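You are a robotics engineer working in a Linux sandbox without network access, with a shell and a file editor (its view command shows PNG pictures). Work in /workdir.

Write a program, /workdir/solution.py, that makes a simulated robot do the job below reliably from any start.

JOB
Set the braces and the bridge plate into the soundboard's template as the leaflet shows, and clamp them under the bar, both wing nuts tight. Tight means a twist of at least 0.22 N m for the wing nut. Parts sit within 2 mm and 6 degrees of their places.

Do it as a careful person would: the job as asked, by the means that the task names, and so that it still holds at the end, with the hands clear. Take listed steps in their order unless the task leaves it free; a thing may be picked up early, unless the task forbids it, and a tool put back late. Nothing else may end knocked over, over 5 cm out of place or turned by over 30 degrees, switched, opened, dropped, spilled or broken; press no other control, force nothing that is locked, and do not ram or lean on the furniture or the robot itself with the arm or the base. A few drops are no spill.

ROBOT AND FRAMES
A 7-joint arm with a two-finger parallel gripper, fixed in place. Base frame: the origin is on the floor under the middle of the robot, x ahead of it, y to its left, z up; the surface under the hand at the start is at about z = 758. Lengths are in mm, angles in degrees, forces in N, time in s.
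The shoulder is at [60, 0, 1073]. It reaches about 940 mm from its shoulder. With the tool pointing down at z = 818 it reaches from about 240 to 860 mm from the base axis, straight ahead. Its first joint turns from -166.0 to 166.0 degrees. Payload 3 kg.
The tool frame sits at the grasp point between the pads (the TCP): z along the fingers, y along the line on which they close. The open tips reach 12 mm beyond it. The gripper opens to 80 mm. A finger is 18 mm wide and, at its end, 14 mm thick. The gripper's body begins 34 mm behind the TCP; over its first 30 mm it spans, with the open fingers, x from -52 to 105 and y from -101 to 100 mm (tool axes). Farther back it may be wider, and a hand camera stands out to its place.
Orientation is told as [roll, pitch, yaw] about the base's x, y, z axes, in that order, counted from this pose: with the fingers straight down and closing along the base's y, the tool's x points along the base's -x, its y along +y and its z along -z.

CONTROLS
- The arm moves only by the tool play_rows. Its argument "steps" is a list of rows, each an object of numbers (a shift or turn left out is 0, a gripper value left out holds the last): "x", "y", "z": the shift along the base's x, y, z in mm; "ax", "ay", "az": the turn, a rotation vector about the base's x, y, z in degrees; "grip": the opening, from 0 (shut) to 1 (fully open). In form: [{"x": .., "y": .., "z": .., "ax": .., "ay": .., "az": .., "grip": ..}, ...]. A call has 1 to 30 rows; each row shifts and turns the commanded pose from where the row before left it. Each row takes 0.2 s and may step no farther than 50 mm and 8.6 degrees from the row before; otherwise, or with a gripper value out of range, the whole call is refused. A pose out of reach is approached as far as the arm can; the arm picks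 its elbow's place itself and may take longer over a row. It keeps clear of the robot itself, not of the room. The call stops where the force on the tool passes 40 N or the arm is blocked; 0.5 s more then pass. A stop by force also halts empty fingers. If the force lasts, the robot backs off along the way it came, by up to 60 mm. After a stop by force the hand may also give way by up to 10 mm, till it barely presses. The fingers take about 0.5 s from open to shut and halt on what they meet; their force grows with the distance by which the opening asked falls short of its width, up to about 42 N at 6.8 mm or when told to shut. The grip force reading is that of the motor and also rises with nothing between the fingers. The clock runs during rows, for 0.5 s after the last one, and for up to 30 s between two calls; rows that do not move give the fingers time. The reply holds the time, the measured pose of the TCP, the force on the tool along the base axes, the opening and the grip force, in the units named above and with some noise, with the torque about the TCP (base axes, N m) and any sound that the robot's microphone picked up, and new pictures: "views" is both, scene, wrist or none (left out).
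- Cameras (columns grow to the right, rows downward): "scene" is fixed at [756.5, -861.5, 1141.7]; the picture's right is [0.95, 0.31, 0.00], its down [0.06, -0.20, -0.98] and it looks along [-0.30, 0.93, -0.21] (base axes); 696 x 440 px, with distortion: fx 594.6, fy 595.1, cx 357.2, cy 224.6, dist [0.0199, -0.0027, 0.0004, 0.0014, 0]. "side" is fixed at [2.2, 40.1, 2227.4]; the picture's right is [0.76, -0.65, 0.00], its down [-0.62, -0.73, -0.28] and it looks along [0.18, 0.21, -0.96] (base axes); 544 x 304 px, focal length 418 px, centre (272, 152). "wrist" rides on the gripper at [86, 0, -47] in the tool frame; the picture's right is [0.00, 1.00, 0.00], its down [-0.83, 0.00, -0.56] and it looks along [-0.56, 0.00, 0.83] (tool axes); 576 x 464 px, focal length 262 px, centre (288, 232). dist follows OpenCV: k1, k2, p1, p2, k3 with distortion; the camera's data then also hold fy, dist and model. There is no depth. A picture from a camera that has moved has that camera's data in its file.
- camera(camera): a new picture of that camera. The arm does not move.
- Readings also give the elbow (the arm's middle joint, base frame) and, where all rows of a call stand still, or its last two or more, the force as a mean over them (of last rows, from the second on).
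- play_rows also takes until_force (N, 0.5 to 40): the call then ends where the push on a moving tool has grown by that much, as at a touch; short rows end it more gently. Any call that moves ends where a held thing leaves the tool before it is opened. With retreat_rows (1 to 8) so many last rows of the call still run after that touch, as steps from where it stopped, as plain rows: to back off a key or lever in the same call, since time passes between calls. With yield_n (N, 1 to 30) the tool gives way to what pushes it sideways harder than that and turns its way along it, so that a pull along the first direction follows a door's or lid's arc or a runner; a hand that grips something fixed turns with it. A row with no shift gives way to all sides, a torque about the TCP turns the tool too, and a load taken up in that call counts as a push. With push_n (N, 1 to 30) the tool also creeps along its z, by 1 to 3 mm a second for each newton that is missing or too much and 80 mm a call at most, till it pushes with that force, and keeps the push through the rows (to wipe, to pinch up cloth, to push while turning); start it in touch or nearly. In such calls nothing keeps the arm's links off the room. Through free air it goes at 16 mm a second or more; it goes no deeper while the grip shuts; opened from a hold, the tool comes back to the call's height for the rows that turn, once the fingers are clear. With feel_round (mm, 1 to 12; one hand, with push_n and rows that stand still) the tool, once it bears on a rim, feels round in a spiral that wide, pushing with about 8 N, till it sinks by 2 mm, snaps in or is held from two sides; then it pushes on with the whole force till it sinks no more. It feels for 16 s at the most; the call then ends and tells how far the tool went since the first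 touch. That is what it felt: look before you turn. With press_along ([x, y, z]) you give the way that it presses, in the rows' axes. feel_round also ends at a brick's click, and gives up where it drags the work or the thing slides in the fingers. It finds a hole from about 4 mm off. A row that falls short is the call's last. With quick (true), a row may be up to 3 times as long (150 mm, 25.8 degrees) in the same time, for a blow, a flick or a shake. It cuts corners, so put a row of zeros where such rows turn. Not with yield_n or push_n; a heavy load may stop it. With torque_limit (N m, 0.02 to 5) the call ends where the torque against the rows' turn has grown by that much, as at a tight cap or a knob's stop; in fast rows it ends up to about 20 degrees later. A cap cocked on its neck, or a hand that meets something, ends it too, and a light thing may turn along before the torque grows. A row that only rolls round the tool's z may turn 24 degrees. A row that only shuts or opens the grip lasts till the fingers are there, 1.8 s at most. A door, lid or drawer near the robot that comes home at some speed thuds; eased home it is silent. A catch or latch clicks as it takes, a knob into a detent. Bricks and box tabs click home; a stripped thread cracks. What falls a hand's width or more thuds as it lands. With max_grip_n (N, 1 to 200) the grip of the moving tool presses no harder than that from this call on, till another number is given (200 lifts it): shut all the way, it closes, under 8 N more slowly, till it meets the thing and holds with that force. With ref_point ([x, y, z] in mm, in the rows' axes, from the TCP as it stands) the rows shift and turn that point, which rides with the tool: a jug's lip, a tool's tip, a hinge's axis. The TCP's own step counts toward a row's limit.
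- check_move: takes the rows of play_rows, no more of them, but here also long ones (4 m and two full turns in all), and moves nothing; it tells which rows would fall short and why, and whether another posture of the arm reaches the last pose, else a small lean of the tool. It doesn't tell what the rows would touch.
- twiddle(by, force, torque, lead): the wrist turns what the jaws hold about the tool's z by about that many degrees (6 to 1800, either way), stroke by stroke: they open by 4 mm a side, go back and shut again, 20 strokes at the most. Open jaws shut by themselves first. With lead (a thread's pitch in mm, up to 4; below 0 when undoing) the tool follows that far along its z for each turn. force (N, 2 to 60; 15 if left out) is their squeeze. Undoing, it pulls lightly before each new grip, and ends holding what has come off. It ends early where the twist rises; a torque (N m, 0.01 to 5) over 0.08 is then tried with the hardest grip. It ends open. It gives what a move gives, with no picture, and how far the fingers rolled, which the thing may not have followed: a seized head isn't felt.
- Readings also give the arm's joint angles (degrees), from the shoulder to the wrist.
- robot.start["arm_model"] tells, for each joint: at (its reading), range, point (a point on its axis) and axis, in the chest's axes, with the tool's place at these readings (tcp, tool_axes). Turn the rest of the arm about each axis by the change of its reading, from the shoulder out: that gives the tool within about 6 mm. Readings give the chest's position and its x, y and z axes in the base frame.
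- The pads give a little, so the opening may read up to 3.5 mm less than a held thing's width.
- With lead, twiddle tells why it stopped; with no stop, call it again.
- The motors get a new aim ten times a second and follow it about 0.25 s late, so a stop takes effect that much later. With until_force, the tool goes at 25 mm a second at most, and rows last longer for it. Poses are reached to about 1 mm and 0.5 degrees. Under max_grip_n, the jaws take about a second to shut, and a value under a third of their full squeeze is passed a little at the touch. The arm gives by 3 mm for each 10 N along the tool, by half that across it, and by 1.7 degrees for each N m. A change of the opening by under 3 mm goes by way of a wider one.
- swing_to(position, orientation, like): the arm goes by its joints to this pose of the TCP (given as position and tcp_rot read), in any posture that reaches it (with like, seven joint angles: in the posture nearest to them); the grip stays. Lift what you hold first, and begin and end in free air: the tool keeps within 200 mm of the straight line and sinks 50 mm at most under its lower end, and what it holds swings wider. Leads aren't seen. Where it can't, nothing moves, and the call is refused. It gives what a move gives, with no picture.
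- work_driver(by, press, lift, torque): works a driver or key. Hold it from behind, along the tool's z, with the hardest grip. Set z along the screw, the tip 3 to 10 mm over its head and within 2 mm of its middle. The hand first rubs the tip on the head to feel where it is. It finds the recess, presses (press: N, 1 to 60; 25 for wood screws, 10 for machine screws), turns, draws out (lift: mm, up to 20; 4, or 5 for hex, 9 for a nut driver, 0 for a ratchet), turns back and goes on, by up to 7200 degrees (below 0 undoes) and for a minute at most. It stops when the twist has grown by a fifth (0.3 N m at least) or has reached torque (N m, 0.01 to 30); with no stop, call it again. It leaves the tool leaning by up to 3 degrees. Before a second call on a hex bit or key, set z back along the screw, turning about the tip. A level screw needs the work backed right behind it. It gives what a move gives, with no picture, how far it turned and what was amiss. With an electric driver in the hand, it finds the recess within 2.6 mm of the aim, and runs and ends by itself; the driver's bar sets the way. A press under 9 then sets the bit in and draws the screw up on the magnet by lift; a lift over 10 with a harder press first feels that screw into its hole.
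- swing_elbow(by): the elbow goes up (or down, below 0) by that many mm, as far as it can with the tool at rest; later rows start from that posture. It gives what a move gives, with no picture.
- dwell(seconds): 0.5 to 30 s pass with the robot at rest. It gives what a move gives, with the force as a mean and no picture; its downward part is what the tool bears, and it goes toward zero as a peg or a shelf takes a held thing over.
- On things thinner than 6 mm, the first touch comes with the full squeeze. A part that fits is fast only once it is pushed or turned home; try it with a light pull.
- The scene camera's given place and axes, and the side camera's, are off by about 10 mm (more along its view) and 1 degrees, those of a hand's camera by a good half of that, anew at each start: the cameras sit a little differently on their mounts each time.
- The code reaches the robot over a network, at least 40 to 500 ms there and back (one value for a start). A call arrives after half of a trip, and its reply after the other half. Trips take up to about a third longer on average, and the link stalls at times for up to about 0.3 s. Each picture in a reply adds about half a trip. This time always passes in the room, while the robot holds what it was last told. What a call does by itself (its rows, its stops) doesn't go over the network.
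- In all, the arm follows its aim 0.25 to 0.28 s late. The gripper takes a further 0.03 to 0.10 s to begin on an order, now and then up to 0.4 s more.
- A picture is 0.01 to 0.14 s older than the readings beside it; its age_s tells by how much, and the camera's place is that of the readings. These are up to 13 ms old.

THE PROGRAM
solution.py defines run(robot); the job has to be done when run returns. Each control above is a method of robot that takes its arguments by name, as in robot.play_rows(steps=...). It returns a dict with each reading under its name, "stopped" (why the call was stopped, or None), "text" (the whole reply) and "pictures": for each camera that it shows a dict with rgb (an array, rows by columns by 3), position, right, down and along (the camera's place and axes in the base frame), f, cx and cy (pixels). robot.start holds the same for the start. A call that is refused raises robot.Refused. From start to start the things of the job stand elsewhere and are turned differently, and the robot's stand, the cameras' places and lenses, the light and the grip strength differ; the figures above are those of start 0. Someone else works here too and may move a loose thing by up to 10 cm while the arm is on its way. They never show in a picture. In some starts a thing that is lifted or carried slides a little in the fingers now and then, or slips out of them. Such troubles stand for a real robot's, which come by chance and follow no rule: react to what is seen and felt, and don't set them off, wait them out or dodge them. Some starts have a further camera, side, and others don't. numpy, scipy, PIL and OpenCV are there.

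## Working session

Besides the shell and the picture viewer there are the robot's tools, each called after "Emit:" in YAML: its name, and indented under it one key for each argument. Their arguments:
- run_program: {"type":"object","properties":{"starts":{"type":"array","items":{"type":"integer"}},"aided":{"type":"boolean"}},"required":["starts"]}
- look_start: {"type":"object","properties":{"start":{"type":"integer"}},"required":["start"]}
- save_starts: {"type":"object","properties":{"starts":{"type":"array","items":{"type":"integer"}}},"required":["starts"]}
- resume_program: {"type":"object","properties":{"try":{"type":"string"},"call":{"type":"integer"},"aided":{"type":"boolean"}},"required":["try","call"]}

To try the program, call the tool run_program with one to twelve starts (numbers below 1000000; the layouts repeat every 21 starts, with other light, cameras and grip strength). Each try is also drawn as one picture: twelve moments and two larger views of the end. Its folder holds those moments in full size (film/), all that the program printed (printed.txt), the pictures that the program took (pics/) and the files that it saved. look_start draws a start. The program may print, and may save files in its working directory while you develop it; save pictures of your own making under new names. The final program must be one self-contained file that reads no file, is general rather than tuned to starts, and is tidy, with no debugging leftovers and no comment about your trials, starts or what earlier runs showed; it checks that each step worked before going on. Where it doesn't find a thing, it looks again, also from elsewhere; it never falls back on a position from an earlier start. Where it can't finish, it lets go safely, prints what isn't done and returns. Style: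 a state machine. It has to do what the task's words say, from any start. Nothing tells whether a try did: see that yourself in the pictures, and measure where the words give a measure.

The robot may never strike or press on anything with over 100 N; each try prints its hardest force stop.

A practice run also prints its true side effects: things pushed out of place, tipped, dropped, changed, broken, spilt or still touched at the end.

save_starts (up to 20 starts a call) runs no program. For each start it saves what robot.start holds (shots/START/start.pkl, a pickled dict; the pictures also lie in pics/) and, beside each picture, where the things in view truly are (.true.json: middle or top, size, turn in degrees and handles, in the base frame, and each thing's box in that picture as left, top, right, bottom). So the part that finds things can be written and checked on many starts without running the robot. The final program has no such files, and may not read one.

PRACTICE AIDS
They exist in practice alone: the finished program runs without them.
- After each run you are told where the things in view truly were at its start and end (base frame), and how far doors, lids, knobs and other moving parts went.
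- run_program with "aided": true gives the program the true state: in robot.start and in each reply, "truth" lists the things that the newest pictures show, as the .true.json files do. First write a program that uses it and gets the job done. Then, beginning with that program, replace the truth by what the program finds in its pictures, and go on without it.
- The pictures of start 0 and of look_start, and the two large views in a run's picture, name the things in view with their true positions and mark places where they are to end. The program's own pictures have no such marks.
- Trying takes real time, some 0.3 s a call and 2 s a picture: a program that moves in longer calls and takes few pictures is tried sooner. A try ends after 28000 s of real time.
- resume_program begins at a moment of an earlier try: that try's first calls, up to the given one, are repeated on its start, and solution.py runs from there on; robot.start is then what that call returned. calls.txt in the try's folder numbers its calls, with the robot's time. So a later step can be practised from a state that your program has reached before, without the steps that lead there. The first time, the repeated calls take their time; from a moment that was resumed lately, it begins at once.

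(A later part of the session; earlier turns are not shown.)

```bash
cd /workdir && cat dev/src/60_job.py
```

```text
# ---------------------------------------------------------------------------- the job

# Poses of the hand: x, y, z, heading, pitch.
CALIBRATION_POSES = [(0, -40, 250, 90, 15), (-30, -20, 170, 170, 10), (40, 0, 140, 90, 28),
                     (40, -70, 130, 90, -10), (100, -20, 170, 10, 10)]
SURVEY_POSES = [(250, -170, 250, 90, 12), (460, -170, 250, 80, 12), (450, 60, 250, 70, 12),
                (260, 70, 250, 80, 12), (-240, -150, 250, 90, 12), (-400, -150, 250, 105, 12),
                (-330, 40, 250, 110, 12)]
BOARD_POSES = [(-110, -50, 170, 90, 18), (0, 40, 170, 90, 18), (110, -50, 170, 90, 18),
               (0, -170, 170, 90, 12)]
SEARCH_SHIFTS = [(0, 0, 0, 0, 0), (50, 40, -40, -25, 5), (-50, 40, -40, 25, 5)]
PARKING_POSE = (0, -120, 260, 90, 0)
LOOKING_GAP = 70.0
TURNING_GAP = 50.0
NEAR_SEAT = (1.5, 1.5, 2, 2, 2, 1)
MAX_SETBACKS = 10
MAX_ROUNDS = 16
MAX_STROKES = 20
NUT_SEAT = BLOCK_TOP + CLAMP.height
TIGHT = 0.4


def seats_for(kind, seat):
    """The poses in which a part fits its seat."""
    yaws = range(0, 360, 30) if kind is NUT else (0,) if kind.mark or kind is PLATE else (0, 180)
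    return [seat @ pose(yaw=yaw) for yaw in yaws]


def is_seated(thing, seat):
    """Whether both ends and the top of a part are where they belong."""
    kind = thing.kind
    if kind is NUT or kind.toppled_from:
        return False
    points = [(-kind.length / 2, 0, 0), (kind.length / 2, 0, 0), (0, 0, kind.height)]
    errors = [apply(thing.pose, points) - apply(way, points) for way in seats_for(kind, seat)]
    return min(np.abs(error).max() for error in errors) < (3 if kind is CLAMP else 1.8)


def approach_height(kind):
    """How high above its seat a part is clear of what it has to go into."""
    return {BLUE: 23, CLAMP: STUD_TOP - BLOCK_TOP + 8}.get(kind, 10)


class Job:
    """A state machine. Each state is a method that does its work and returns the next state."""

    def __init__(self, robot):
        self.arm = Arm(robot)
        self.steps = [*SLOTS, (CLAMP, CLAMP_SEAT), *((NUT, pose(x, 0, STUD_TOP)) for x in STUD_X)]
        self.slack_nuts = []    # the nuts on the studs that have yet to be found tight
        self.bench = None
        self.views = []
        self.part = self.grasp = self.slide = None
        self.hold = None        # the tool's pose in the frame of the part that it holds
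        self.trail = []         # poses round which the part in work is to be looked for
        self.setbacks = self.rounds = self.surveys = 0

    def run(self):
        state = self.find_board
        while state:
            try:
                state = state()
            except (Trouble, self.arm.robot.Refused) as trouble:
                print(f'{state.__name__}: {trouble}')
                self.setbacks += 1
                if state == self.finish:
                    break
                state = self.recover if self.setbacks <= MAX_SETBACKS else self.finish
        undone = [kind.name for kind, _ in self.steps] + ['tightening a wing nut'] * len(self.slack_nuts)
        if undone:
            print('Not done:', ', '.join(undone))

    # ------------------------------------------------------------------------ helpers

    @property
    def held(self):
        return Thing(self.part.kind, self.arm.tool @ inv(self.hold))

    def travel(self, goal, gap=None):
        """Takes the hand to a pose, gently if it holds something."""
        arm = self.arm
        if self.bench is None:
            return arm.follow(arc(arm.aim, goal, arm.shoulder), [gap])
        points, pace = [BODY_POINTS, finger_points(round(arm.gap)), finger_points(gap or 0)], 45
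        if self.hold is not None:
            points.append(Thing(self.part.kind, inv(self.hold)).underside)
            pace = 20
        path = plan_route(arm.aim, goal, self.bench.room(), arm.shoulder, np.concatenate(points), pace)
        if self.hold is not None:
            self.trail += [tool @ inv(self.hold) for tool in path]
        arm.follow(path, [gap])

    def look_from(self, poses):
        views = []
        for tool in poses:
            self.travel(drawn_in(tool, self.arm.shoulder, self.bench and self.bench.room()), FULL_GAP)
            views.append(self.arm.look())
        return views

    def look_round(self, place, span, sides=(-55, 55)):
        """Views from above of a stretch of some length along a pose's x axis."""
        yaw = bearing(place[:3, 0])
        heading = min((yaw, yaw + 180), key=lambda heading: abs(
            wrist_turn(hand_pose(*place[:3, 3], heading), self.arm.shoulder)))
        return self.look_from([pose(*place[:3, 3], heading) @
                               hand_pose(15 - 0.2 * span + 40 * (side == 0), side, 60 + 0.3 * span, 0)
                               for side in sides])

    def hover(self, hold):
        """Comes above a way to touch the part, and makes sure that the part is still there."""
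        tool, room, fingers = self.part.pose @ hold, self.bench.room(), finger_points(LOOKING_GAP)
        height = next((h for h in (50, 65) if room.admits(raised(tool, h), fingers, 5)), 80)
        self.trail = [self.part.pose]
        self.travel(raised(tool, height), LOOKING_GAP)
        view = self.arm.look()
        slack = (0, 1, 0, 0, 0, 1) if self.part.kind is CLAMP else (1.5, 1.5, 0, 0, 0, 2)
        seen, support = fit(self.part, [view], slack, (6, 3, 1.5))
        if support < 0.15:
            raise Trouble(f'the {self.part.kind.name} is not where it was')
        self.part.pose = seen.pose
        self.surveys = 0
        return seen.pose @ hold

    def come_near(self, tool, gap):
        """Sets the opening, and comes down to just above all that lies round the fingers' goal."""
        arm = self.arm
        above = raised(tool, 6 - self.bench.room().headroom(apply(tool, finger_points(gap)), 8))
        arm.set_gap(gap)
        arm.follow([*line(arm.aim, above, 20), above])
        arm.correct(above, 0.7)

    def come_down(self, tool, gap):
        self.come_near(tool, gap)
        self.arm.lower(tool[2, 3], 5, 5)
        if self.arm.tool[2, 3] > tool[2, 3] + 3:
            raise Trouble('something is in the way of the fingers')
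        self.arm.correct(tool, 0.9)

    def check_grip(self):
        if not -3.6 < self.arm.gap - self.part.kind.width < 1.5:
            raise Trouble(f'the {self.part.kind.name} is not between the fingers')

    def regard_held(self, odds=2):
        """Measures how the part sits in the hand."""
        view = self.arm.look()
        self.check_grip()
        seen, support = fit_held(self.held, view, odds)
        if support < 0.1:
            raise Trouble(f'the {self.part.kind.name} is not recognised in the hand')
        self.hold = inv(seen.pose) @ view.tool

    def let_go(self):
        self.trail = [self.held.pose]
        self.arm.set_gap(self.part.kind.width + 2 * RELEASE_SLACK)
        self.hold = None
        self.arm.rise(40)

    def step_done(self, thing):
        self.bench.seated.append(thing)
        self.steps.pop(0)
        self.trail = []
        self.setbacks = self.rounds = 0

    def candidates(self):
        """The loose things that the next step can use."""
        return [thing for thing in self.bench.loose if thing.kind in postures(self.steps[0][0])]

    def pick_up_trail(self, trail, views):
        """Looks for the next step's part round a trail. Tells whether it is found."""
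        kind, seat = self.steps[0]
        found = [trace(kind, trail, views, self.bench.terrain())]
        if kind is not NUT:
            found.append(fit(Thing(kind, seat), views, NEAR_SEAT, (7, 4, 2, 1.5)))
        thing, support = max(found, key=lambda pair: pair[1] + 0.05 * is_seated(pair[0], seat))
        if support > 0.45:
            self.bench.add(thing)
        return support > 0.45

    # ------------------------------------------------------------------------ looking

    def find_board(self):
        arm = self.arm
        azimuth = bearing(arm.tool[:3, 3] - arm.shoulder)
        board = spot_board(arm.first_view) if not self.setbacks else None
        for radius, turn in product((420, 540), (0, 35, -35, 70, -70, 105, -105)):
            if board is not None:
                break
            place = arm.shoulder + apply(pose(yaw=azimuth + turn), (radius, 0, 0))
            self.travel(hand_pose(*place, azimuth + turn, 10))
            board = spot_board(arm.look())
        if board is None:
            raise Trouble('the template is not seen')
        arm.adopt(board, NOMINAL_MOUNT)
        return self.calibrate

    def calibrate(self):
        self.views = self.look_from([hand_pose(*numbers) for numbers in CALIBRATION_POSES])
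        self.arm.adopt(*calibrate(self.views, self.arm.board))
        return self.survey

    def survey(self):
        """Looks over the whole bench, each time from other places."""
        shift = SEARCH_SHIFTS[self.surveys % len(SEARCH_SHIFTS)]
        poses = SURVEY_POSES + (BOARD_POSES if self.bench else [])
        views = self.views + self.look_from([hand_pose(*np.add(numbers, shift)) for numbers in poses])
        self.views = []
        self.surveys += 1
        self.bench = self.bench or Bench(views)
        wanted = [kind for kind, _ in self.steps]
        self.bench.update(views, wanted)
        for trail in filter(None, [self.trail, *self.bench.leads()]):
            if len(self.candidates()) < wanted.count(wanted[0]):
                near = near_views(views, np.mean([place[:3, 3] for place in trail], axis=0))
                if len(near) > 1:
                    self.pick_up_trail(trail, near)
        return self.choose

    def search(self):
        """Looks closely for the part in work, which has moved without the hand holding it."""
        points = np.array([place[:3, 3] for place in self.trail])
        middle = pose(*points.mean(0)[:2], min(points[:, 2].min(), 30), bearing(self.trail[-1][:3, 0]))
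        span = min(self.steps[0][0].length + norm(np.ptp(points[:, :2], axis=0)) + 30, 330)
        views = self.look_round(middle, span, (-70, 0, 70))
        self.bench.loose = [thing for thing in self.bench.loose if thing is not self.part]
        return self.choose if self.pick_up_trail(self.trail, views) else self.survey

    def choose(self):
        """Picks the part for the next step, and the way to get hold of it."""
        self.rounds += 1
        if self.rounds > MAX_ROUNDS or not self.steps + self.slack_nuts:
            return self.finish
        if self.slack_nuts:
            return self.run_nut_down
        kind, seat = self.steps[0]
        seats, shoulder = seats_for(kind, seat), self.arm.shoulder
        rooms = {thing: self.bench.room(thing) for thing in self.candidates()}
        if not rooms:
            print(f'The {kind.name} is not found.')
            return self.survey if self.surveys < len(SEARCH_SHIFTS) else self.finish
        for thing in rooms:
            if is_seated(thing, seat):
                self.bench.loose.remove(thing)
                self.step_done(Thing(kind, seat))
                return self.inspect if self.steps[0][0] is CLAMP else self.choose
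        grasps = {thing: plan_grasp(thing, seats, room, shoulder) for thing, room in rooms.items()}
        self.part = min(grasps, key=lambda thing: (
            thing.pose[2, 3] < 5, grasps[thing].cost if grasps[thing] else np.inf))
        self.grasp = grasps[self.part]
        if self.grasp and self.grasp.cost < 17:
            return self.take

        def ease(moved):
            grasp = plan_grasp(moved, seats, room, shoulder, 12)
            return grasp and 13 - grasp.cost

        def nearness(moved):
            gain = norm(self.part.pose[:2, 3] - shoulder[:2]) - norm(moved.pose[:2, 3] - shoulder[:2])
            return gain > 45 and gain

        room, floor = rooms[self.part], self.bench.floor(self.part)
        self.slide = plan_slide(self.part, room, floor, shoulder, ease)
        if not self.slide and self.grasp:
            return self.take
        self.slide = self.slide or plan_slide(self.part, room, floor, shoulder, nearness)
        if not self.slide:
            raise Trouble(f'the hand has no room at the {kind.name}')
        return self.slide_clear

    def inspect(self):
        """Before the bar goes on: any part that has left its slot is to be set again."""
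        views = self.look_from([hand_pose(*numbers) for numbers in BOARD_POSES])
        for thing in self.bench.seated[::-1]:
            seen, support = fit(thing, near_views(views, thing.pose[:3, 3]), NEAR_SEAT)
            if support < 0.4 or not is_seated(seen, thing.pose):
                self.bench.seated.remove(thing)
                self.steps.insert(0, (thing.kind, thing.pose))
                self.trail = [thing.pose]
        return self.search if self.trail else self.choose

    # ------------------------------------------------------------------------ handling

    def slide_clear(self):
        """Slides a part that the fingers cannot get round into the open."""
        arm, part = self.arm, self.part
        slide, shift, goal = self.slide
        tool = self.hover(slide.hold)
        self.trail += line(part.pose, goal, 5)
        if slide.play:
            self.come_down(tool, slide.gap)
            start = arm.aim
            arm.play(line(start, shift @ start, 5), until_force=8)
            arm.follow(line(arm.aim, start, 3)[:1])
        else:
            self.come_near(tool, slide.gap)
            if not arm.lower(tool[2, 3] - 4, 2) or arm.tool[2, 3] > tool[2, 3] + 3:
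                raise Trouble(f'the top of the {part.kind.name} is not felt')
            arm.press([arm.aim] * 4 + line(arm.aim, shift @ arm.aim, 4), 4)
        arm.rise(30)
        return self.search

    def take(self):
        arm, part, grasp = self.arm, self.part, self.grasp
        self.come_down(self.hover(grasp.hold), grasp.gap)
        arm.set_gap(0)
        self.check_grip()
        offset = step_between(grasp.hold, inv(part.pose) @ arm.tool)
        self.hold = pose(offset[0], 0, offset[2]) @ grasp.hold
        self.bench.loose.remove(part)
        arm.rise(12)
        self.regard_held()
        return self.carry

    def carry(self):
        kind = self.part.kind
        if kind is NUT:
            stud = self.steps[0][1][:3, 3]
            turn = self.stroke_end(stud) + 180 - heading_and_lean(self.hold)[0]
            self.grasp.seat = pose(*stud, turn)
            for place in way_round_board(self.held.pose[:2, 3], stud):
                turn = bearing(place - self.arm.shoulder[:2]) + 45 - heading_and_lean(self.hold)[0]
                self.travel(pose(*place, 22, turn) @ self.hold)
        self.travel(raised(self.grasp.seat @ self.hold, approach_height(kind)))
        return self.start_nut if kind is NUT else self.seat

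    def line_up(self, attempt):
        """Brings the held part just above its seat. Returns the tool's pose for the seated part."""
        arm, height = self.arm, approach_height(self.part.kind)
        if attempt:
            arm.rise(self.grasp.seat[2, 3] + height - self.held.pose[2, 3])
        self.regard_held(odds=1 if attempt else 2)
        goal = self.grasp.seat @ self.hold
        above = raised(goal, height - 3)
        arm.follow([*line(arm.aim, above, 10), above])
        arm.correct(above, 0.5)
        return goal

    def seat(self):
        """Lowers the part, and feels round wherever it bears on a rim."""
        arm = self.arm
        for attempt in range(3):
            goal = self.line_up(attempt)
            tips = apply(goal, finger_points(self.part.kind.width))
            home = goal[2, 3] + max(TEMPLATE_TOP - tips[:, 2].min(), 0)
            for _ in range(4):
                arm.lower(home - 3, 3)
                before = arm.tool[2, 3]
                if before > home + 1:
                    arm.press([arm.aim] * 2, 8, feel_round=4 if self.part.kind is CLAMP else 3)
                if norm((arm.tool - goal)[:2, 3]) > 5:
                    break
                if arm.tool[2, 3] < home + 1 + 0.5 * attempt:
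                    return self.check_seated
                if arm.tool[2, 3] > before - 1.5:
                    break
        raise Trouble(f'the {self.part.kind.name} does not go into its place')

    def check_seated(self):
        self.let_go()
        self.part = Thing(self.part.kind, self.grasp.seat)
        self.bench.loose.append(self.part)
        views = self.look_round(self.part.pose, min(self.part.kind.length, 230))
        seen, support = fit(self.part, views, NEAR_SEAT, (7, 4, 2, 1.5))
        return self.choose if support > 0.45 and is_seated(seen, self.part.pose) else self.search

    # ------------------------------------------------------------------------ the nuts

    def stroke_end(self, stud):
        """The heading at which a clockwise stroke of the wrist ends."""
        return bearing(stud - self.arm.shoulder) - 45

    def start_nut(self):
        """Sets the nut on its stud and turns it under a light push until the thread takes it."""
        arm, axis = self.arm, self.grasp.seat[:2, 3]
        for attempt in range(3):
            goal = self.line_up(attempt)
            arm.lower(goal[2, 3] - 7, 3)
            if attempt:
                arm.press([arm.aim] * 2, 5, feel_round=2)
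            arm.press(screw(arm.aim, axis, 180, 0, 8), 4)
            if arm.tool[2, 3] < goal[2, 3] - 3.5:
                nut = Thing(NUT, pose(*axis, self.held.pose[2, 3], bearing(self.held.pose[:3, 0])))
                arm.set_gap(TURNING_GAP)
                self.hold = None
                self.step_done(nut)
                self.slack_nuts = [thing for thing in self.bench.seated[::-1] if thing.kind is NUT]
                return self.run_nut_down
            arm.rise(approach_height(NUT))
            arm.follow(screw(arm.aim, axis, -180, 0, 8))
        raise Trouble('the wing nut does not go onto its stud')

    def run_nut_down(self):
        """Half a turn at a time, with the fingers on the hub, until the nut is tight."""
        arm, nut = self.arm, self.slack_nuts[0]
        axis, last = nut.pose[:2, 3], self.stroke_end(nut.pose[:3, 3])

        def tool_at(turn):
            return hand_pose(*axis, NUT_SEAT + TIP + 4, last + turn)

        def turn_left():
            return (heading_and_lean(arm.aim)[0] - last + 60) % 360 - 60

        if norm(arm.tool[:2, 3] - axis) > 15 or arm.tool[2, 3] > STUD_TOP + 30:
            self.travel(raised(tool_at(90), 40), TURNING_GAP)
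            arm.lower(tool_at(90)[2, 3], 5, 5)
        arm.follow(line(arm.aim, tool_at(turn_left()), 5))
        arm.correct(tool_at(turn_left()), 0.5)
        for _ in range(MAX_STROKES):
            turn = (bearing(nut.pose[:3, 0]) - last - 30) % 180 + 30
            arm.follow(screw(arm.aim, axis, turn_left() - turn, arm.aim[2, 3] - tool_at(0)[2, 3], 22.5))
            arm.play([arm.aim], [0])
            if arm.gap < NUT.width - 4:
                self.bench.seated.remove(nut)
                self.slack_nuts = []
                self.steps.insert(0, (NUT, pose(*axis, STUD_TOP)))
                self.trail = [nut.pose]
                raise Trouble('the wing nut has come off its stud')
            pace = 22.5 if nut.pose[2, 3] > NUT_SEAT + 2.5 else 9
            tight = (arm.play(screw(arm.aim, axis, turn, turn * THREAD_PITCH / 360, pace), torque_limit=0.2)
                     and self.tighten(axis, turn_left() + 15))
            z = nut.pose[2, 3] - (turn - turn_left()) * THREAD_PITCH / 360
            nut.pose = pose(*axis, max(z, NUT_SEAT), last + turn_left())
            arm.set_gap(TURNING_GAP)
            if tight and z < NUT_SEAT + 4:
                arm.rise(45)
                self.slack_nuts.pop(0)
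                return self.choose
            if tight:
                break
        raise Trouble('the wing nut does not get tight on the bar')

    def tighten(self, axis, angle):
        """Turns on in small steps, by an angle at most. Tells whether the nut is tight."""
        arm = self.arm
        for tool in screw(arm.aim, axis, max(angle, 3), 0, 3):
            if arm.reading['torque'][2] > TIGHT - 0.05 and arm.twist() > TIGHT:
                return True
            arm.follow([tool])
        return False

    # ------------------------------------------------------------------------ trouble and end

    def clear_hand(self):
        """Sets what the hand holds down where it came from, and lifts the empty hand."""
        arm = self.arm
        if self.hold is not None and arm.gap > self.part.kind.width - 3.6:
            back = self.part.pose @ self.hold
            self.travel(raised(back, 15))
            arm.lower(back[2, 3] - 4, 3)
            self.let_go()
        elif self.hold is not None:
            self.trail = last_stretch(self.trail, self.held.pose)
        elif arm.gap > 1:
            arm.set_gap(arm.gap + 2 * RELEASE_SLACK)
        self.hold = None
        arm.rise(max(130 - arm.tool[2, 3], 0) if self.bench else 0)

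    def recover(self):
        had_part = self.hold is not None
        self.clear_hand()
        if self.bench is None:
            self.arm.adopt(np.eye(4), NOMINAL_MOUNT)
            return self.find_board
        return self.run_nut_down if self.slack_nuts else self.search if had_part else self.survey

    def finish(self):
        try:
            self.clear_hand()
        except Trouble:
            self.arm.lower(TIP, 3, 5)
            self.arm.set_gap(self.arm.gap + 2 * RELEASE_SLACK)
            self.hold = None
        if self.bench:
            self.travel(hand_pose(*PARKING_POSE), FULL_GAP)


def run(robot):
    Job(robot).run()
```

```bash
cd /workdir && cat dev/src/10_model.py dev/src/20_view.py
```

```text
"""Dry fit of a soundboard: set the bridge plate and the braces, then clamp them under the bar.

Lengths are in mm and angles in degrees. Poses are 4 x 4 matrices. Once the hand camera is
calibrated they are given in the board frame: its origin lies on the bench under the middle of
the work board, x points to the neck end, y to the side of the red dot, and z up.
"""
from collections import namedtuple
from dataclasses import dataclass
from functools import cache, cached_property
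from itertools import product

import cv2
import numpy as np
from numpy.linalg import inv, norm
from scipy.ndimage import gaussian_filter1d, map_coordinates
from scipy.optimize import least_squares
from scipy.spatial.transform import Rotation


class Trouble(Exception):
    """A step did not work."""


# ---------------------------------------------------------------------------- geometry

def pose(x=0.0, y=0.0, z=0.0, yaw=0.0, pitch=0.0, roll=0.0):
    matrix = np.eye(4)
    matrix[:3, :3] = Rotation.from_euler('xyz', [roll, pitch, yaw], degrees=True).as_matrix()
    matrix[:3, 3] = x, y, z
    return matrix


def motion(step):
    """The pose of a shift and a rotation vector, given as six numbers."""
    matrix = np.eye(4)
    matrix[:3, :3] = Rotation.from_rotvec(step[3:], degrees=True).as_matrix()
    matrix[:3, 3] = step[:3]
    return matrix


def step_between(start, end):
    """The shift and the rotation vector from one pose to another, in their common frame."""
    turn = Rotation.from_matrix(end[:3, :3] @ start[:3, :3].T).as_rotvec(degrees=True)
    return np.r_[end[:3, 3] - start[:3, 3], turn]


def stepped(start, step):
    """The inverse of step_between."""
    end = motion(step)
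    end[:3, :3] = end[:3, :3] @ start[:3, :3]
    end[:3, 3] += start[:3, 3]
    return end


def raised(start, height):
    return pose(z=height) @ start


def apply(matrix, points):
    return np.asarray(points, float) @ matrix[:3, :3].T + matrix[:3, 3]


def bearing(vector):
    return float(np.degrees(np.arctan2(vector[1], vector[0])))


def wrap(angle):
    return (angle + 180) % 360 - 180


def rectangle(length, width):
    return np.array([[-1, -1], [1, -1], [1, 1], [-1, 1]]) * [length / 2, width / 2]


def circle(radius, corners):
    angles = np.arange(corners) * 2 * np.pi / corners
    return radius * np.c_[np.cos(angles), np.sin(angles)]


def at_height(points, z):
    return np.c_[points, np.broadcast_to(z, len(points))]


def lattice(xs, ys, zs, spacing):
    """Points that fill a box."""
    axes = [np.linspace(low, high, int(np.ceil((high - low) / spacing)) + 1)
            for low, high in (xs, ys, zs)]
    return np.stack(np.meshgrid(*axes), -1).reshape(-1, 3)


class Prism:
    """A convex polygon drawn out along a vector."""

    def __init__(self, polygon, extent):
        polygon = np.asarray(polygon, float)
        n = len(polygon)
        self.corners = np.r_[polygon, polygon + extent]
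        faces = [range(n), range(n, 2 * n)]
        faces += [(i, (i + 1) % n, n + (i + 1) % n, n + i) for i in range(n)]
        self.faces = [self.corners[list(face)] for face in faces]
        normals = []
        for face in self.faces:
            normal = np.cross(face[1] - face[0], face[2] - face[1])
            outward = np.sign(normal @ (face.mean(0) - self.corners.mean(0)))
            normals.append(normal * outward / norm(normal))
        self.normals = np.array(normals)
        # Each edge: its two corners and its two faces.
        self.edges = [edge for i in range(n) for edge in (
            (i, (i + 1) % n, 0, 2 + i), (n + i, n + (i + 1) % n, 1, 2 + i),
            (i, n + i, 2 + i, 2 + (i - 1) % n))]


def slab(outline, bottom, top):
    return Prism(at_height(outline, bottom), (0, 0, top - bottom))


def upright(profile, width):
    """A prism whose profile stands in the x-z plane."""
    return Prism([(x, -width / 2, z) for x, z in profile], (0, width, 0))


# ---------------------------------------------------------------------------- the kit

@dataclass(frozen=True, eq=False)
class Kind:
    """A kind of part. Its frame: x along its length, the origin in the middle of its underside."""
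    name: str
    length: float
    width: float
    height: float
    solids: tuple
    colour: str = 'spruce'
    mark: str = None
    toppled_from: 'Kind' = None

    def top(self, x):
        """Its height at x along its length."""
        if self.colour != 'spruce' or self.toppled_from:
            return self.height
        half = self.length / 2
        return float(np.interp(abs(x), [half - taper(self.length), half], [self.height, BRACE_END]))


def taper(length):
    return min(38.0, 0.3 * length)


def brace_profile(length, height):
    end, flat = length / 2, length / 2 - taper(length)
    return np.array([(-end, 0), (end, 0), (end, BRACE_END), (flat, height), (-flat, height),
                     (-end, BRACE_END)])


def brace(name, length, width, height, mark=None):
    solids = [upright(brace_profile(length, height), width)]
    if mark:
        solids.append(slab(rectangle(16, width) + (MARK_X, 0), height - 6, height))
    return Kind(name, length, width, height, tuple(solids), mark=mark)


@cache
def postures(kind):
    """A kind, and for a tall brace also that brace on its side, with its foot toward -y."""
    if kind.colour != 'spruce' or kind.width > kind.height:
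        return [kind]
    solid = slab(brace_profile(kind.length, kind.height) - (0, kind.height / 2), 0, kind.width)
    return [kind, Kind(kind.name, kind.length, kind.height, kind.width, (solid,), toppled_from=kind)]


def plate_outline(margin=0.0):
    long, short = 60 + margin * 2.41, 36 + margin * 0.41
    return np.array([(-long, -12 - margin), (long, -12 - margin),
                     (short, 12 + margin), (-short, 12 + margin)])


def wing(side):
    return upright([(side * x, z) for x, z in
                    [(7, 1), (11, 3), (19.5, 13), (19, 19.5), (14.5, 20), (7, 10)]], 3)


BRACE_END = 7.0
MARK_X, NOTCH_X = 66.0, 30.0
HUB_HEIGHT = 10.0
RED = brace('red-marked cross brace', 230, 8, 16, 'red')
BLUE = brace('blue-marked cross brace', 230, 8, 16, 'blue')
SHOULDER = brace('wide shoulder brace', 160, 12, 16)
LONG_BAR = brace('long tone bar', 150, 8, 16)
SHORT_BAR = brace('short tone bar', 118, 8, 16)
GRAFT = brace('flat neck graft', 96, 18, 9)
FINGER = brace('finger brace', 40, 7, 13)
PLATE = Kind('bridge plate', 120, 24, 5, (slab(plate_outline(), 0, 5),), 'red')
CLAMP = Kind('clamp bar', 434, 28, 18, (slab(rectangle(434, 28), 0, 18),), 'brown')
NUT = Kind('wing nut', 39, 16, 20, (slab(circle(8, 12), 0, HUB_HEIGHT), wing(1), wing(-1)), 'steel')
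REST = Kind('bridge plate rest', 100, 36, 14,
            (slab(rectangle(100, 36), 0, 4),
             *(slab(rectangle(5, 28) + (x, 0), 4, 14) for x in (-26, 26))), 'brown')

LEAFLET_SLOPE = 0.51
BOARD_TOP, SLOT_FLOOR, TEMPLATE_TOP, BLOCK_TOP, STUD_TOP = 18.0, 20.5, 24.0, 36.2, 68.0
SLOT_PLAY = 0.5
STUD_X = (-202.0, 202.0)
FIXTURE = [slab(rectangle(450, 284), 0, BOARD_TOP),
           *(slab(rectangle(24, 28) + (x, 0), BOARD_TOP, BLOCK_TOP) for x in STUD_X),
           *(slab(circle(4, 8) + (x, 0), BLOCK_TOP, STUD_TOP) for x in STUD_X)]
HALF_TEMPLATE = np.array([(-175, 30), (-171, 60), (-150, 99), (-120, 122), (-90, 129), (-50, 127), (-25, 117),
                          (25, 87), (48, 82), (120, 96), (148, 89), (166, 71), (174, 35)])
TEMPLATE = np.r_[HALF_TEMPLATE, HALF_TEMPLATE[::-1] * (1, -1)]
SOUND_HOLE = circle(34, 24) + (76, 0)
THREAD_PITCH = 1.25
DOTS = {'red': np.array([60, 59.5, TEMPLATE_TOP]), 'blue': np.array([60, -59.5, TEMPLATE_TOP])}
CROSSING = np.array([18.05, 0.0])

# The leaflet's order. Within its last step for braces the low graft goes first, since a finger
# does not fit between the two.
SLOTS = [
    (PLATE, pose(-48, 0, SLOT_FLOOR, -90)),
    (RED, pose(-3.16, -21.21, SLOT_FLOOR, 45)),
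    (BLUE, pose(-3.16, 21.21, SLOT_FLOOR, -45)),
    (LONG_BAR, pose(-98, 6, SLOT_FLOOR, -75)),
    (SHORT_BAR, pose(-130, -14, SLOT_FLOOR, -72)),
    (FINGER, pose(-30.7, 92.7, SLOT_FLOOR, 45)),
    (FINGER, pose(-2.44, 64.43, SLOT_FLOOR, 45)),
    (FINGER, pose(-30.7, -92.7, SLOT_FLOOR, -45)),
    (FINGER, pose(-2.44, -64.43, SLOT_FLOOR, -45)),
    (GRAFT, pose(153.1, 0, SLOT_FLOOR, 90)),
    (SHOULDER, pose(126.1, 0, SLOT_FLOOR, 90)),
]
CLAMP_SEAT = pose(z=BLOCK_TOP)


@dataclass(eq=False)
class Thing:
    """A part as it was last seen."""
    kind: Kind
    pose: np.ndarray

    @property
    def corners(self):
        return [apply(self.pose, solid.corners) for solid in self.kind.solids]

    @property
    def underside(self):
        x, y = self.kind.length / 2, self.kind.width / 2
        return apply(self.pose, lattice((-x, x), (-y, y), (0, 0), 4))


# ---------------------------------------------------------------------------- the hand

DOWN = np.diag([-1.0, 1.0, -1.0, 1.0])
NOMINAL_MOUNT = np.array([[0, -0.8267, -0.5626, 85.7], [1, 0, 0, 0],
                          [0, -0.5626, 0.8267, -47.3], [0, 0, 0, 1]])
FULL_GAP = 80.0
TIP = 12.2
PAD_HALF_WIDTH = 9.0
# Sections of a finger: z, its inner and its outer face from the pad, and half of its width.
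FINGER_LEVELS = [(TIP, 0, 14, 9), (-7, 0, 15, 9), (-26, 4, 28, 11), (-45, 0, 28, 12)]


def hand_pose(x, y, z, heading, pitch=0.0, roll=0.0):
    """The tool pointing down, its camera looking toward the heading."""
    return pose(x, y, z, heading, pitch, roll) @ DOWN


def heading_and_lean(tool):
    """Splits a tool pose into a turn about the vertical and a lean (a rotation vector)."""
    axis = np.cross([0, 0, -1.0], tool[:3, 2])
    lean = axis / max(norm(axis), 1e-9) * np.degrees(np.arccos(np.clip(-tool[2, 2], -1, 1)))
    level = Rotation.from_rotvec(-lean, degrees=True).apply(-tool[:3, 0])
    return bearing(level), lean


def finger_blocks(gap):
    """Convex pieces that enclose the two fingers, as corner points in the tool frame."""
    return [np.array([(sx * half, side * (gap / 2 + y), z) for z, inner, outer, half in pair
                      for y in (inner, outer) for sx in (-1, 1)])
            for side in (-1, 1) for pair in zip(FINGER_LEVELS, FINGER_LEVELS[1:])]


# ---------------------------------------------------------------------------- pictures

class View:
    """A picture of the hand camera, with the camera's pose."""

    def __init__(self, shot, gap, board, mount):
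        self.rgb = np.ascontiguousarray(shot['rgb'])
        self.focal = np.array([shot['f'], shot.get('fy', shot['f'])], float)
        self.centre = np.array([shot['cx'], shot['cy']], float) - 0.5
        self.lens = np.c_[np.r_[np.diag(self.focal), [[0, 0]]], np.r_[self.centre, 1]]
        if np.any(shot.get('dist', 0)):
            self.rgb = cv2.undistort(self.rgb, self.lens, np.array(shot['dist'], float))
        reported = np.eye(4)
        axes = np.c_[shot['right'], shot['down'], shot['along']]
        reported[:3, :3] = Rotation.from_matrix(axes).as_matrix()
        reported[:3, 3] = shot['position']
        self.tool_in_base = reported @ inv(NOMINAL_MOUNT)
        self.gap = gap
        self.locate(board, mount)

    def locate(self, board, mount):
        self.tool = inv(board) @ self.tool_in_base
        self.camera = self.tool @ mount
        self.eye = self.camera[:3, 3]
        for name in ('open_area', 'fixture', 'tint', 'bare'):
            self.__dict__.pop(name, None)

    def project(self, points):
        local = (np.asarray(points, float) - self.eye) @ self.camera[:3, :3]
        return local[..., :2] / np.maximum(local[..., 2:], 1e-3) * self.focal + self.centre

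    def ground(self, pixel, z):
        """The point at height z that a pixel shows."""
        ray = self.camera[:3, :3] @ np.r_[(pixel - self.centre) / self.focal, 1]
        return self.eye + ray * (z - self.eye[2]) / min(ray[2], -1e-3)

    def silhouette(self, point_sets, grow=0):
        """The mask of the convex hulls of some sets of points."""
        mask = np.zeros(self.rgb.shape[:2], np.uint8)
        for points in point_sets:
            depth = (points - self.eye) @ self.camera[:3, 2]
            if depth.max() < 10:
                continue
            near, far = points[depth < 10], points[depth >= 10]
            cuts = [a + (b - a) * (10 - da) / (db - da) for a, da in zip(near, depth[depth < 10])
                    for b, db in zip(far, depth[depth >= 10])]
            pixels = self.project(np.array([*far, *cuts]))
            hull = cv2.convexHull(np.round(pixels * 8).astype(np.int32))
            cv2.fillConvexPoly(mask, hull, 1, shift=3)
        return grown(mask, grow)

    @cached_property
    def open_area(self):
        """The pixels that the hand itself does not cover."""
        blocks = finger_blocks(self.gap) + [lattice((-32, 32), (-100, 100), (-60, -34), 200)]
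        area = ~self.silhouette([apply(self.tool, block) for block in blocks], 3)
        area[:3] = area[-3:] = area[:, :3] = area[:, -3:] = False
        return area

    @cached_property
    def lab(self):
        return cv2.cvtColor(self.rgb.astype(np.float32) / 255, cv2.COLOR_RGB2Lab)

    @cached_property
    def log_rgb(self):
        return np.log(cv2.GaussianBlur(self.rgb.astype(np.float32), (0, 0), 0.6) + 12)

    @cached_property
    def fixture(self):
        """The pixels of the work board and its studs."""
        return self.silhouette([solid.corners for solid in FIXTURE], 2)

    @cached_property
    def tint(self):
        """How much redder, and how much bluer, each pixel is than the green bench."""
        chroma = self.log_rgb[..., [0, 2]] - self.log_rgb[..., [1]]
        bench = self.silhouette([lattice((-540, 540), (-220, 260), (0, 0), 2000)])
        samples = chroma[bench & self.open_area & ~self.fixture]
        if len(samples) < 500:
            return np.ones_like(chroma)
        tone = np.median(samples[samples[:, 0] <= np.median(samples[:, 0])], axis=0)
        return chroma - np.median(samples[norm(samples - tone, axis=1) < 0.08], axis=0)

    @cached_property
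    def bare(self):
        """The pixels that show the bare bench."""
        green = (np.abs(self.tint[..., 0]) < 0.075) & (np.abs(self.tint[..., 1]) < 0.1)
        light = self.log_rgb[..., 1]
        usual = (cv2.blur(light * green, (15, 15)) /
                 np.maximum(cv2.blur(green.astype(np.float32), (15, 15)), 1e-3))
        return green & (np.abs(light - usual) < 0.2)

    def shows(self, points, area=None):
        return sample(self.open_area if area is None else area, self.project(points))


def grown(mask, radius):
    """A mask dilated by a radius in pixels, or eroded if the radius is negative."""
    kernel = cv2.getStructuringElement(cv2.MORPH_ELLIPSE, (2 * abs(radius) + 1,) * 2)
    return (cv2.dilate if radius >= 0 else cv2.erode)(mask.astype(np.uint8), kernel).astype(bool)


def sample(image, pixels):
    """The image's values at the nearest pixels; zero outside of it."""
    columns, rows = np.moveaxis(np.round(np.clip(pixels, -1, 1e4)).astype(int), -1, 0)
    inside = (columns >= 0) & (columns < image.shape[1]) & (rows >= 0) & (rows < image.shape[0])
    values = image[rows * inside, columns * inside]
    values[~inside] = 0
    return values


def find_edges(view, pixels, normals, reach, brighter=False):
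    """Looks for an edge along each normal. Returns its pixel and its strength (0: none)."""
    offsets = np.arange(-reach - 2, reach + 2.01, 0.25)
    along = normals[:, ::-1] * [1, -1]
    line = pixels[:, None] + normals[:, None] * offsets[:, None]
    spots = np.stack([line + side * along[:, None] for side in (-0.7, 0.7)])
    spots = np.moveaxis(spots[..., ::-1], -1, 0)
    slopes = []
    for channel, weight in enumerate((1,) if brighter else (1, 2, 2)):
        profile = map_coordinates(view.lab[..., channel], spots, order=1, mode='nearest').mean(0)
        slopes.append(4 * weight * gaussian_filter1d(profile, 2.5, axis=1, order=1))
    slope = slopes[0] if brighter else norm(slopes, axis=0)
    middle = slope[:, 8:-8]
    peaks = (middle >= slope[:, 7:-9]) & (middle > slope[:, 9:-7]) & (middle > 0)
    merit = peaks * np.sqrt(np.abs(middle)) * np.exp(-0.5 * (offsets[8:-8] / reach) ** 2)
    best, rows = merit.argmax(1) + 8, np.arange(len(pixels))
    before, at, after = (slope[rows, best + k] for k in (-1, 0, 1))
    fine = np.clip(0.5 * (before - after) / np.minimum(before - 2 * at + after, -1e-6), -1, 1)
    found = pixels + normals * (offsets[best] + 0.25 * fine)[:, None]
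    return found, np.where(merit.max(1) > 0, at, 0)


def image_normals(view, points, tangents, inward):
    """Unit normals of projected edges, on the side where the inward vectors point."""
    pixels = view.project(points)
    along = view.project(points + 0.1 * tangents) - pixels
    normals = along[:, ::-1] * [-1, 1] / np.maximum(norm(along, axis=1, keepdims=True), 1e-9)
    side = np.sum(normals * (view.project(points + 0.1 * inward) - pixels), axis=1)
    return pixels, normals * np.where(side < 0, -1, 1)[:, None]


# ---------------------------------------------------------------------------- the template

def coloured_spots(view, colour):
    """Pixels of small spots that are redder or bluer than what lies round them."""
    red, green, blue = np.moveaxis(view.log_rgb, -1, 0)
    tint = red - green if colour == 'red' else blue - red
    kernel = cv2.getStructuringElement(cv2.MORPH_RECT, (31, 31))
    excess = cv2.morphologyEx(tint, cv2.MORPH_TOPHAT, kernel)
    strong = (excess > 0.3) & (tint > (0.5 if colour == 'red' else 0.05)) & view.open_area
    strong &= view.lab[..., 0] > 18
    count, _, stats, centres = cv2.connectedComponentsWithStats(strong.astype(np.uint8))
    return [centres[i] for i in range(1, count)
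            if 8 <= stats[i, 4] <= 700 and max(stats[i, 2:4]) <= 2.5 * min(stats[i, 2:4])]


def slot_rims():
    """Points along the slots' outlines, with tangents and normals that point into the slots."""
    points, tangents = [], []
    for kind, seat in SLOTS:
        outline = (plate_outline(SLOT_PLAY) if kind is PLATE else
                   rectangle(kind.length + 2 * SLOT_PLAY, kind.width + 2 * SLOT_PLAY))
        outline = apply(seat, at_height(outline, 0))
        for a, b in zip(outline, np.roll(outline, -1, 0)):
            length = norm(b - a)
            margin = 2.5 if length < 20 else 6
            for s in np.linspace(margin, length - margin, max(2, int(length / 6))):
                points.append(a + (b - a) * s / length)
                tangents.append((b - a) / length)
    points, tangents = np.array(points), np.array(tangents)
    keep = norm(points[:, :2] - CROSSING, axis=1) > 13
    return points[keep], tangents[keep], np.cross([0, 0, 1], tangents[keep])


def match_template(view, reach):
    """Finds the borders of the slots' pale floors. Returns points, normals, pixels and a share."""
    points, tangents, inward = slot_rims()
    wall_seen = np.sum((view.eye - points) * inward, axis=1) > 0
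    points[:, 2] = np.where(wall_seen, SLOT_FLOOR, TEMPLATE_TOP)
    seen = view.shows(points)
    pixels, normals = image_normals(view, points[seen], tangents[seen], inward[seen])
    found, strength = find_edges(view, pixels, normals, reach, brighter=True)
    good = strength > 4
    return points[seen][good], normals[good], found[good], good.sum() / max(seen.sum(), 100)


def spot_board(view):
    """The board's pose from a pair of dots whose surroundings match the template, or None."""
    best, best_share = None, 0.45
    for red, blue in product(coloured_spots(view, 'red'), coloured_spots(view, 'blue')):
        drop = 100 * norm(DOTS['red'] - DOTS['blue']) / max(
            norm(view.ground(red, view.eye[2] - 100) - view.ground(blue, view.eye[2] - 100)), 1e-3)
        if not 680 < view.eye[2] - drop < 850:
            continue
        a, b = (view.ground(pixel, view.eye[2] - drop) for pixel in (red, blue))
        board = pose(*a, bearing(a - b) - 90) @ pose(*-DOTS['red'])
        view.locate(board, NOMINAL_MOUNT)
        share = match_template(view, 2.5)[3]
        view.locate(np.eye(4), NOMINAL_MOUNT)
        if share > best_share:
            best, best_share = board, share
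    return best


def calibrate(views, board):
    """Finds the board's pose and the camera's true mount from several views of the template."""
    def unpack(x):
        return board @ pose(*x[:4]), NOMINAL_MOUNT @ motion(x[4:])

    def misfit(x, matches):
        new_board, mount = unpack(x)
        errors = [x[4:] / [300, 300, 300, 30, 30, 30]]
        for view, points, normals, pixels in matches:
            view.locate(new_board, mount)
            errors.append(np.sum((view.project(points) - pixels) * normals, axis=1))
        return np.concatenate(errors)

    matches = []
    for view, (colour, dot) in product(views, DOTS.items()):
        expected = view.project(dot)
        spot = min(coloured_spots(view, colour), key=lambda p: norm(p - expected), default=None)
        if spot is not None and norm(spot - expected) < 70:
            matches.append((view, np.array([dot, dot]), np.eye(2), np.array([spot, spot])))
    if len(matches) < 6:
        raise Trouble('the dots on the template are not seen')
    x = least_squares(misfit, np.zeros(10), args=(matches,), loss='soft_l1').x
    for reach in (3, 2, 1.5):
        for view in views:
            view.locate(*unpack(x))
        matches = [(view, *match_template(view, reach)[:3]) for view in views]
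        x = least_squares(misfit, x, args=(matches,), loss='cauchy', f_scale=0.3).x
    errors = np.abs(misfit(x, matches))
    if np.sum(errors < 0.6) < 100 * len(views):
        raise Trouble('the template does not match the pictures')
    return unpack(x)
```

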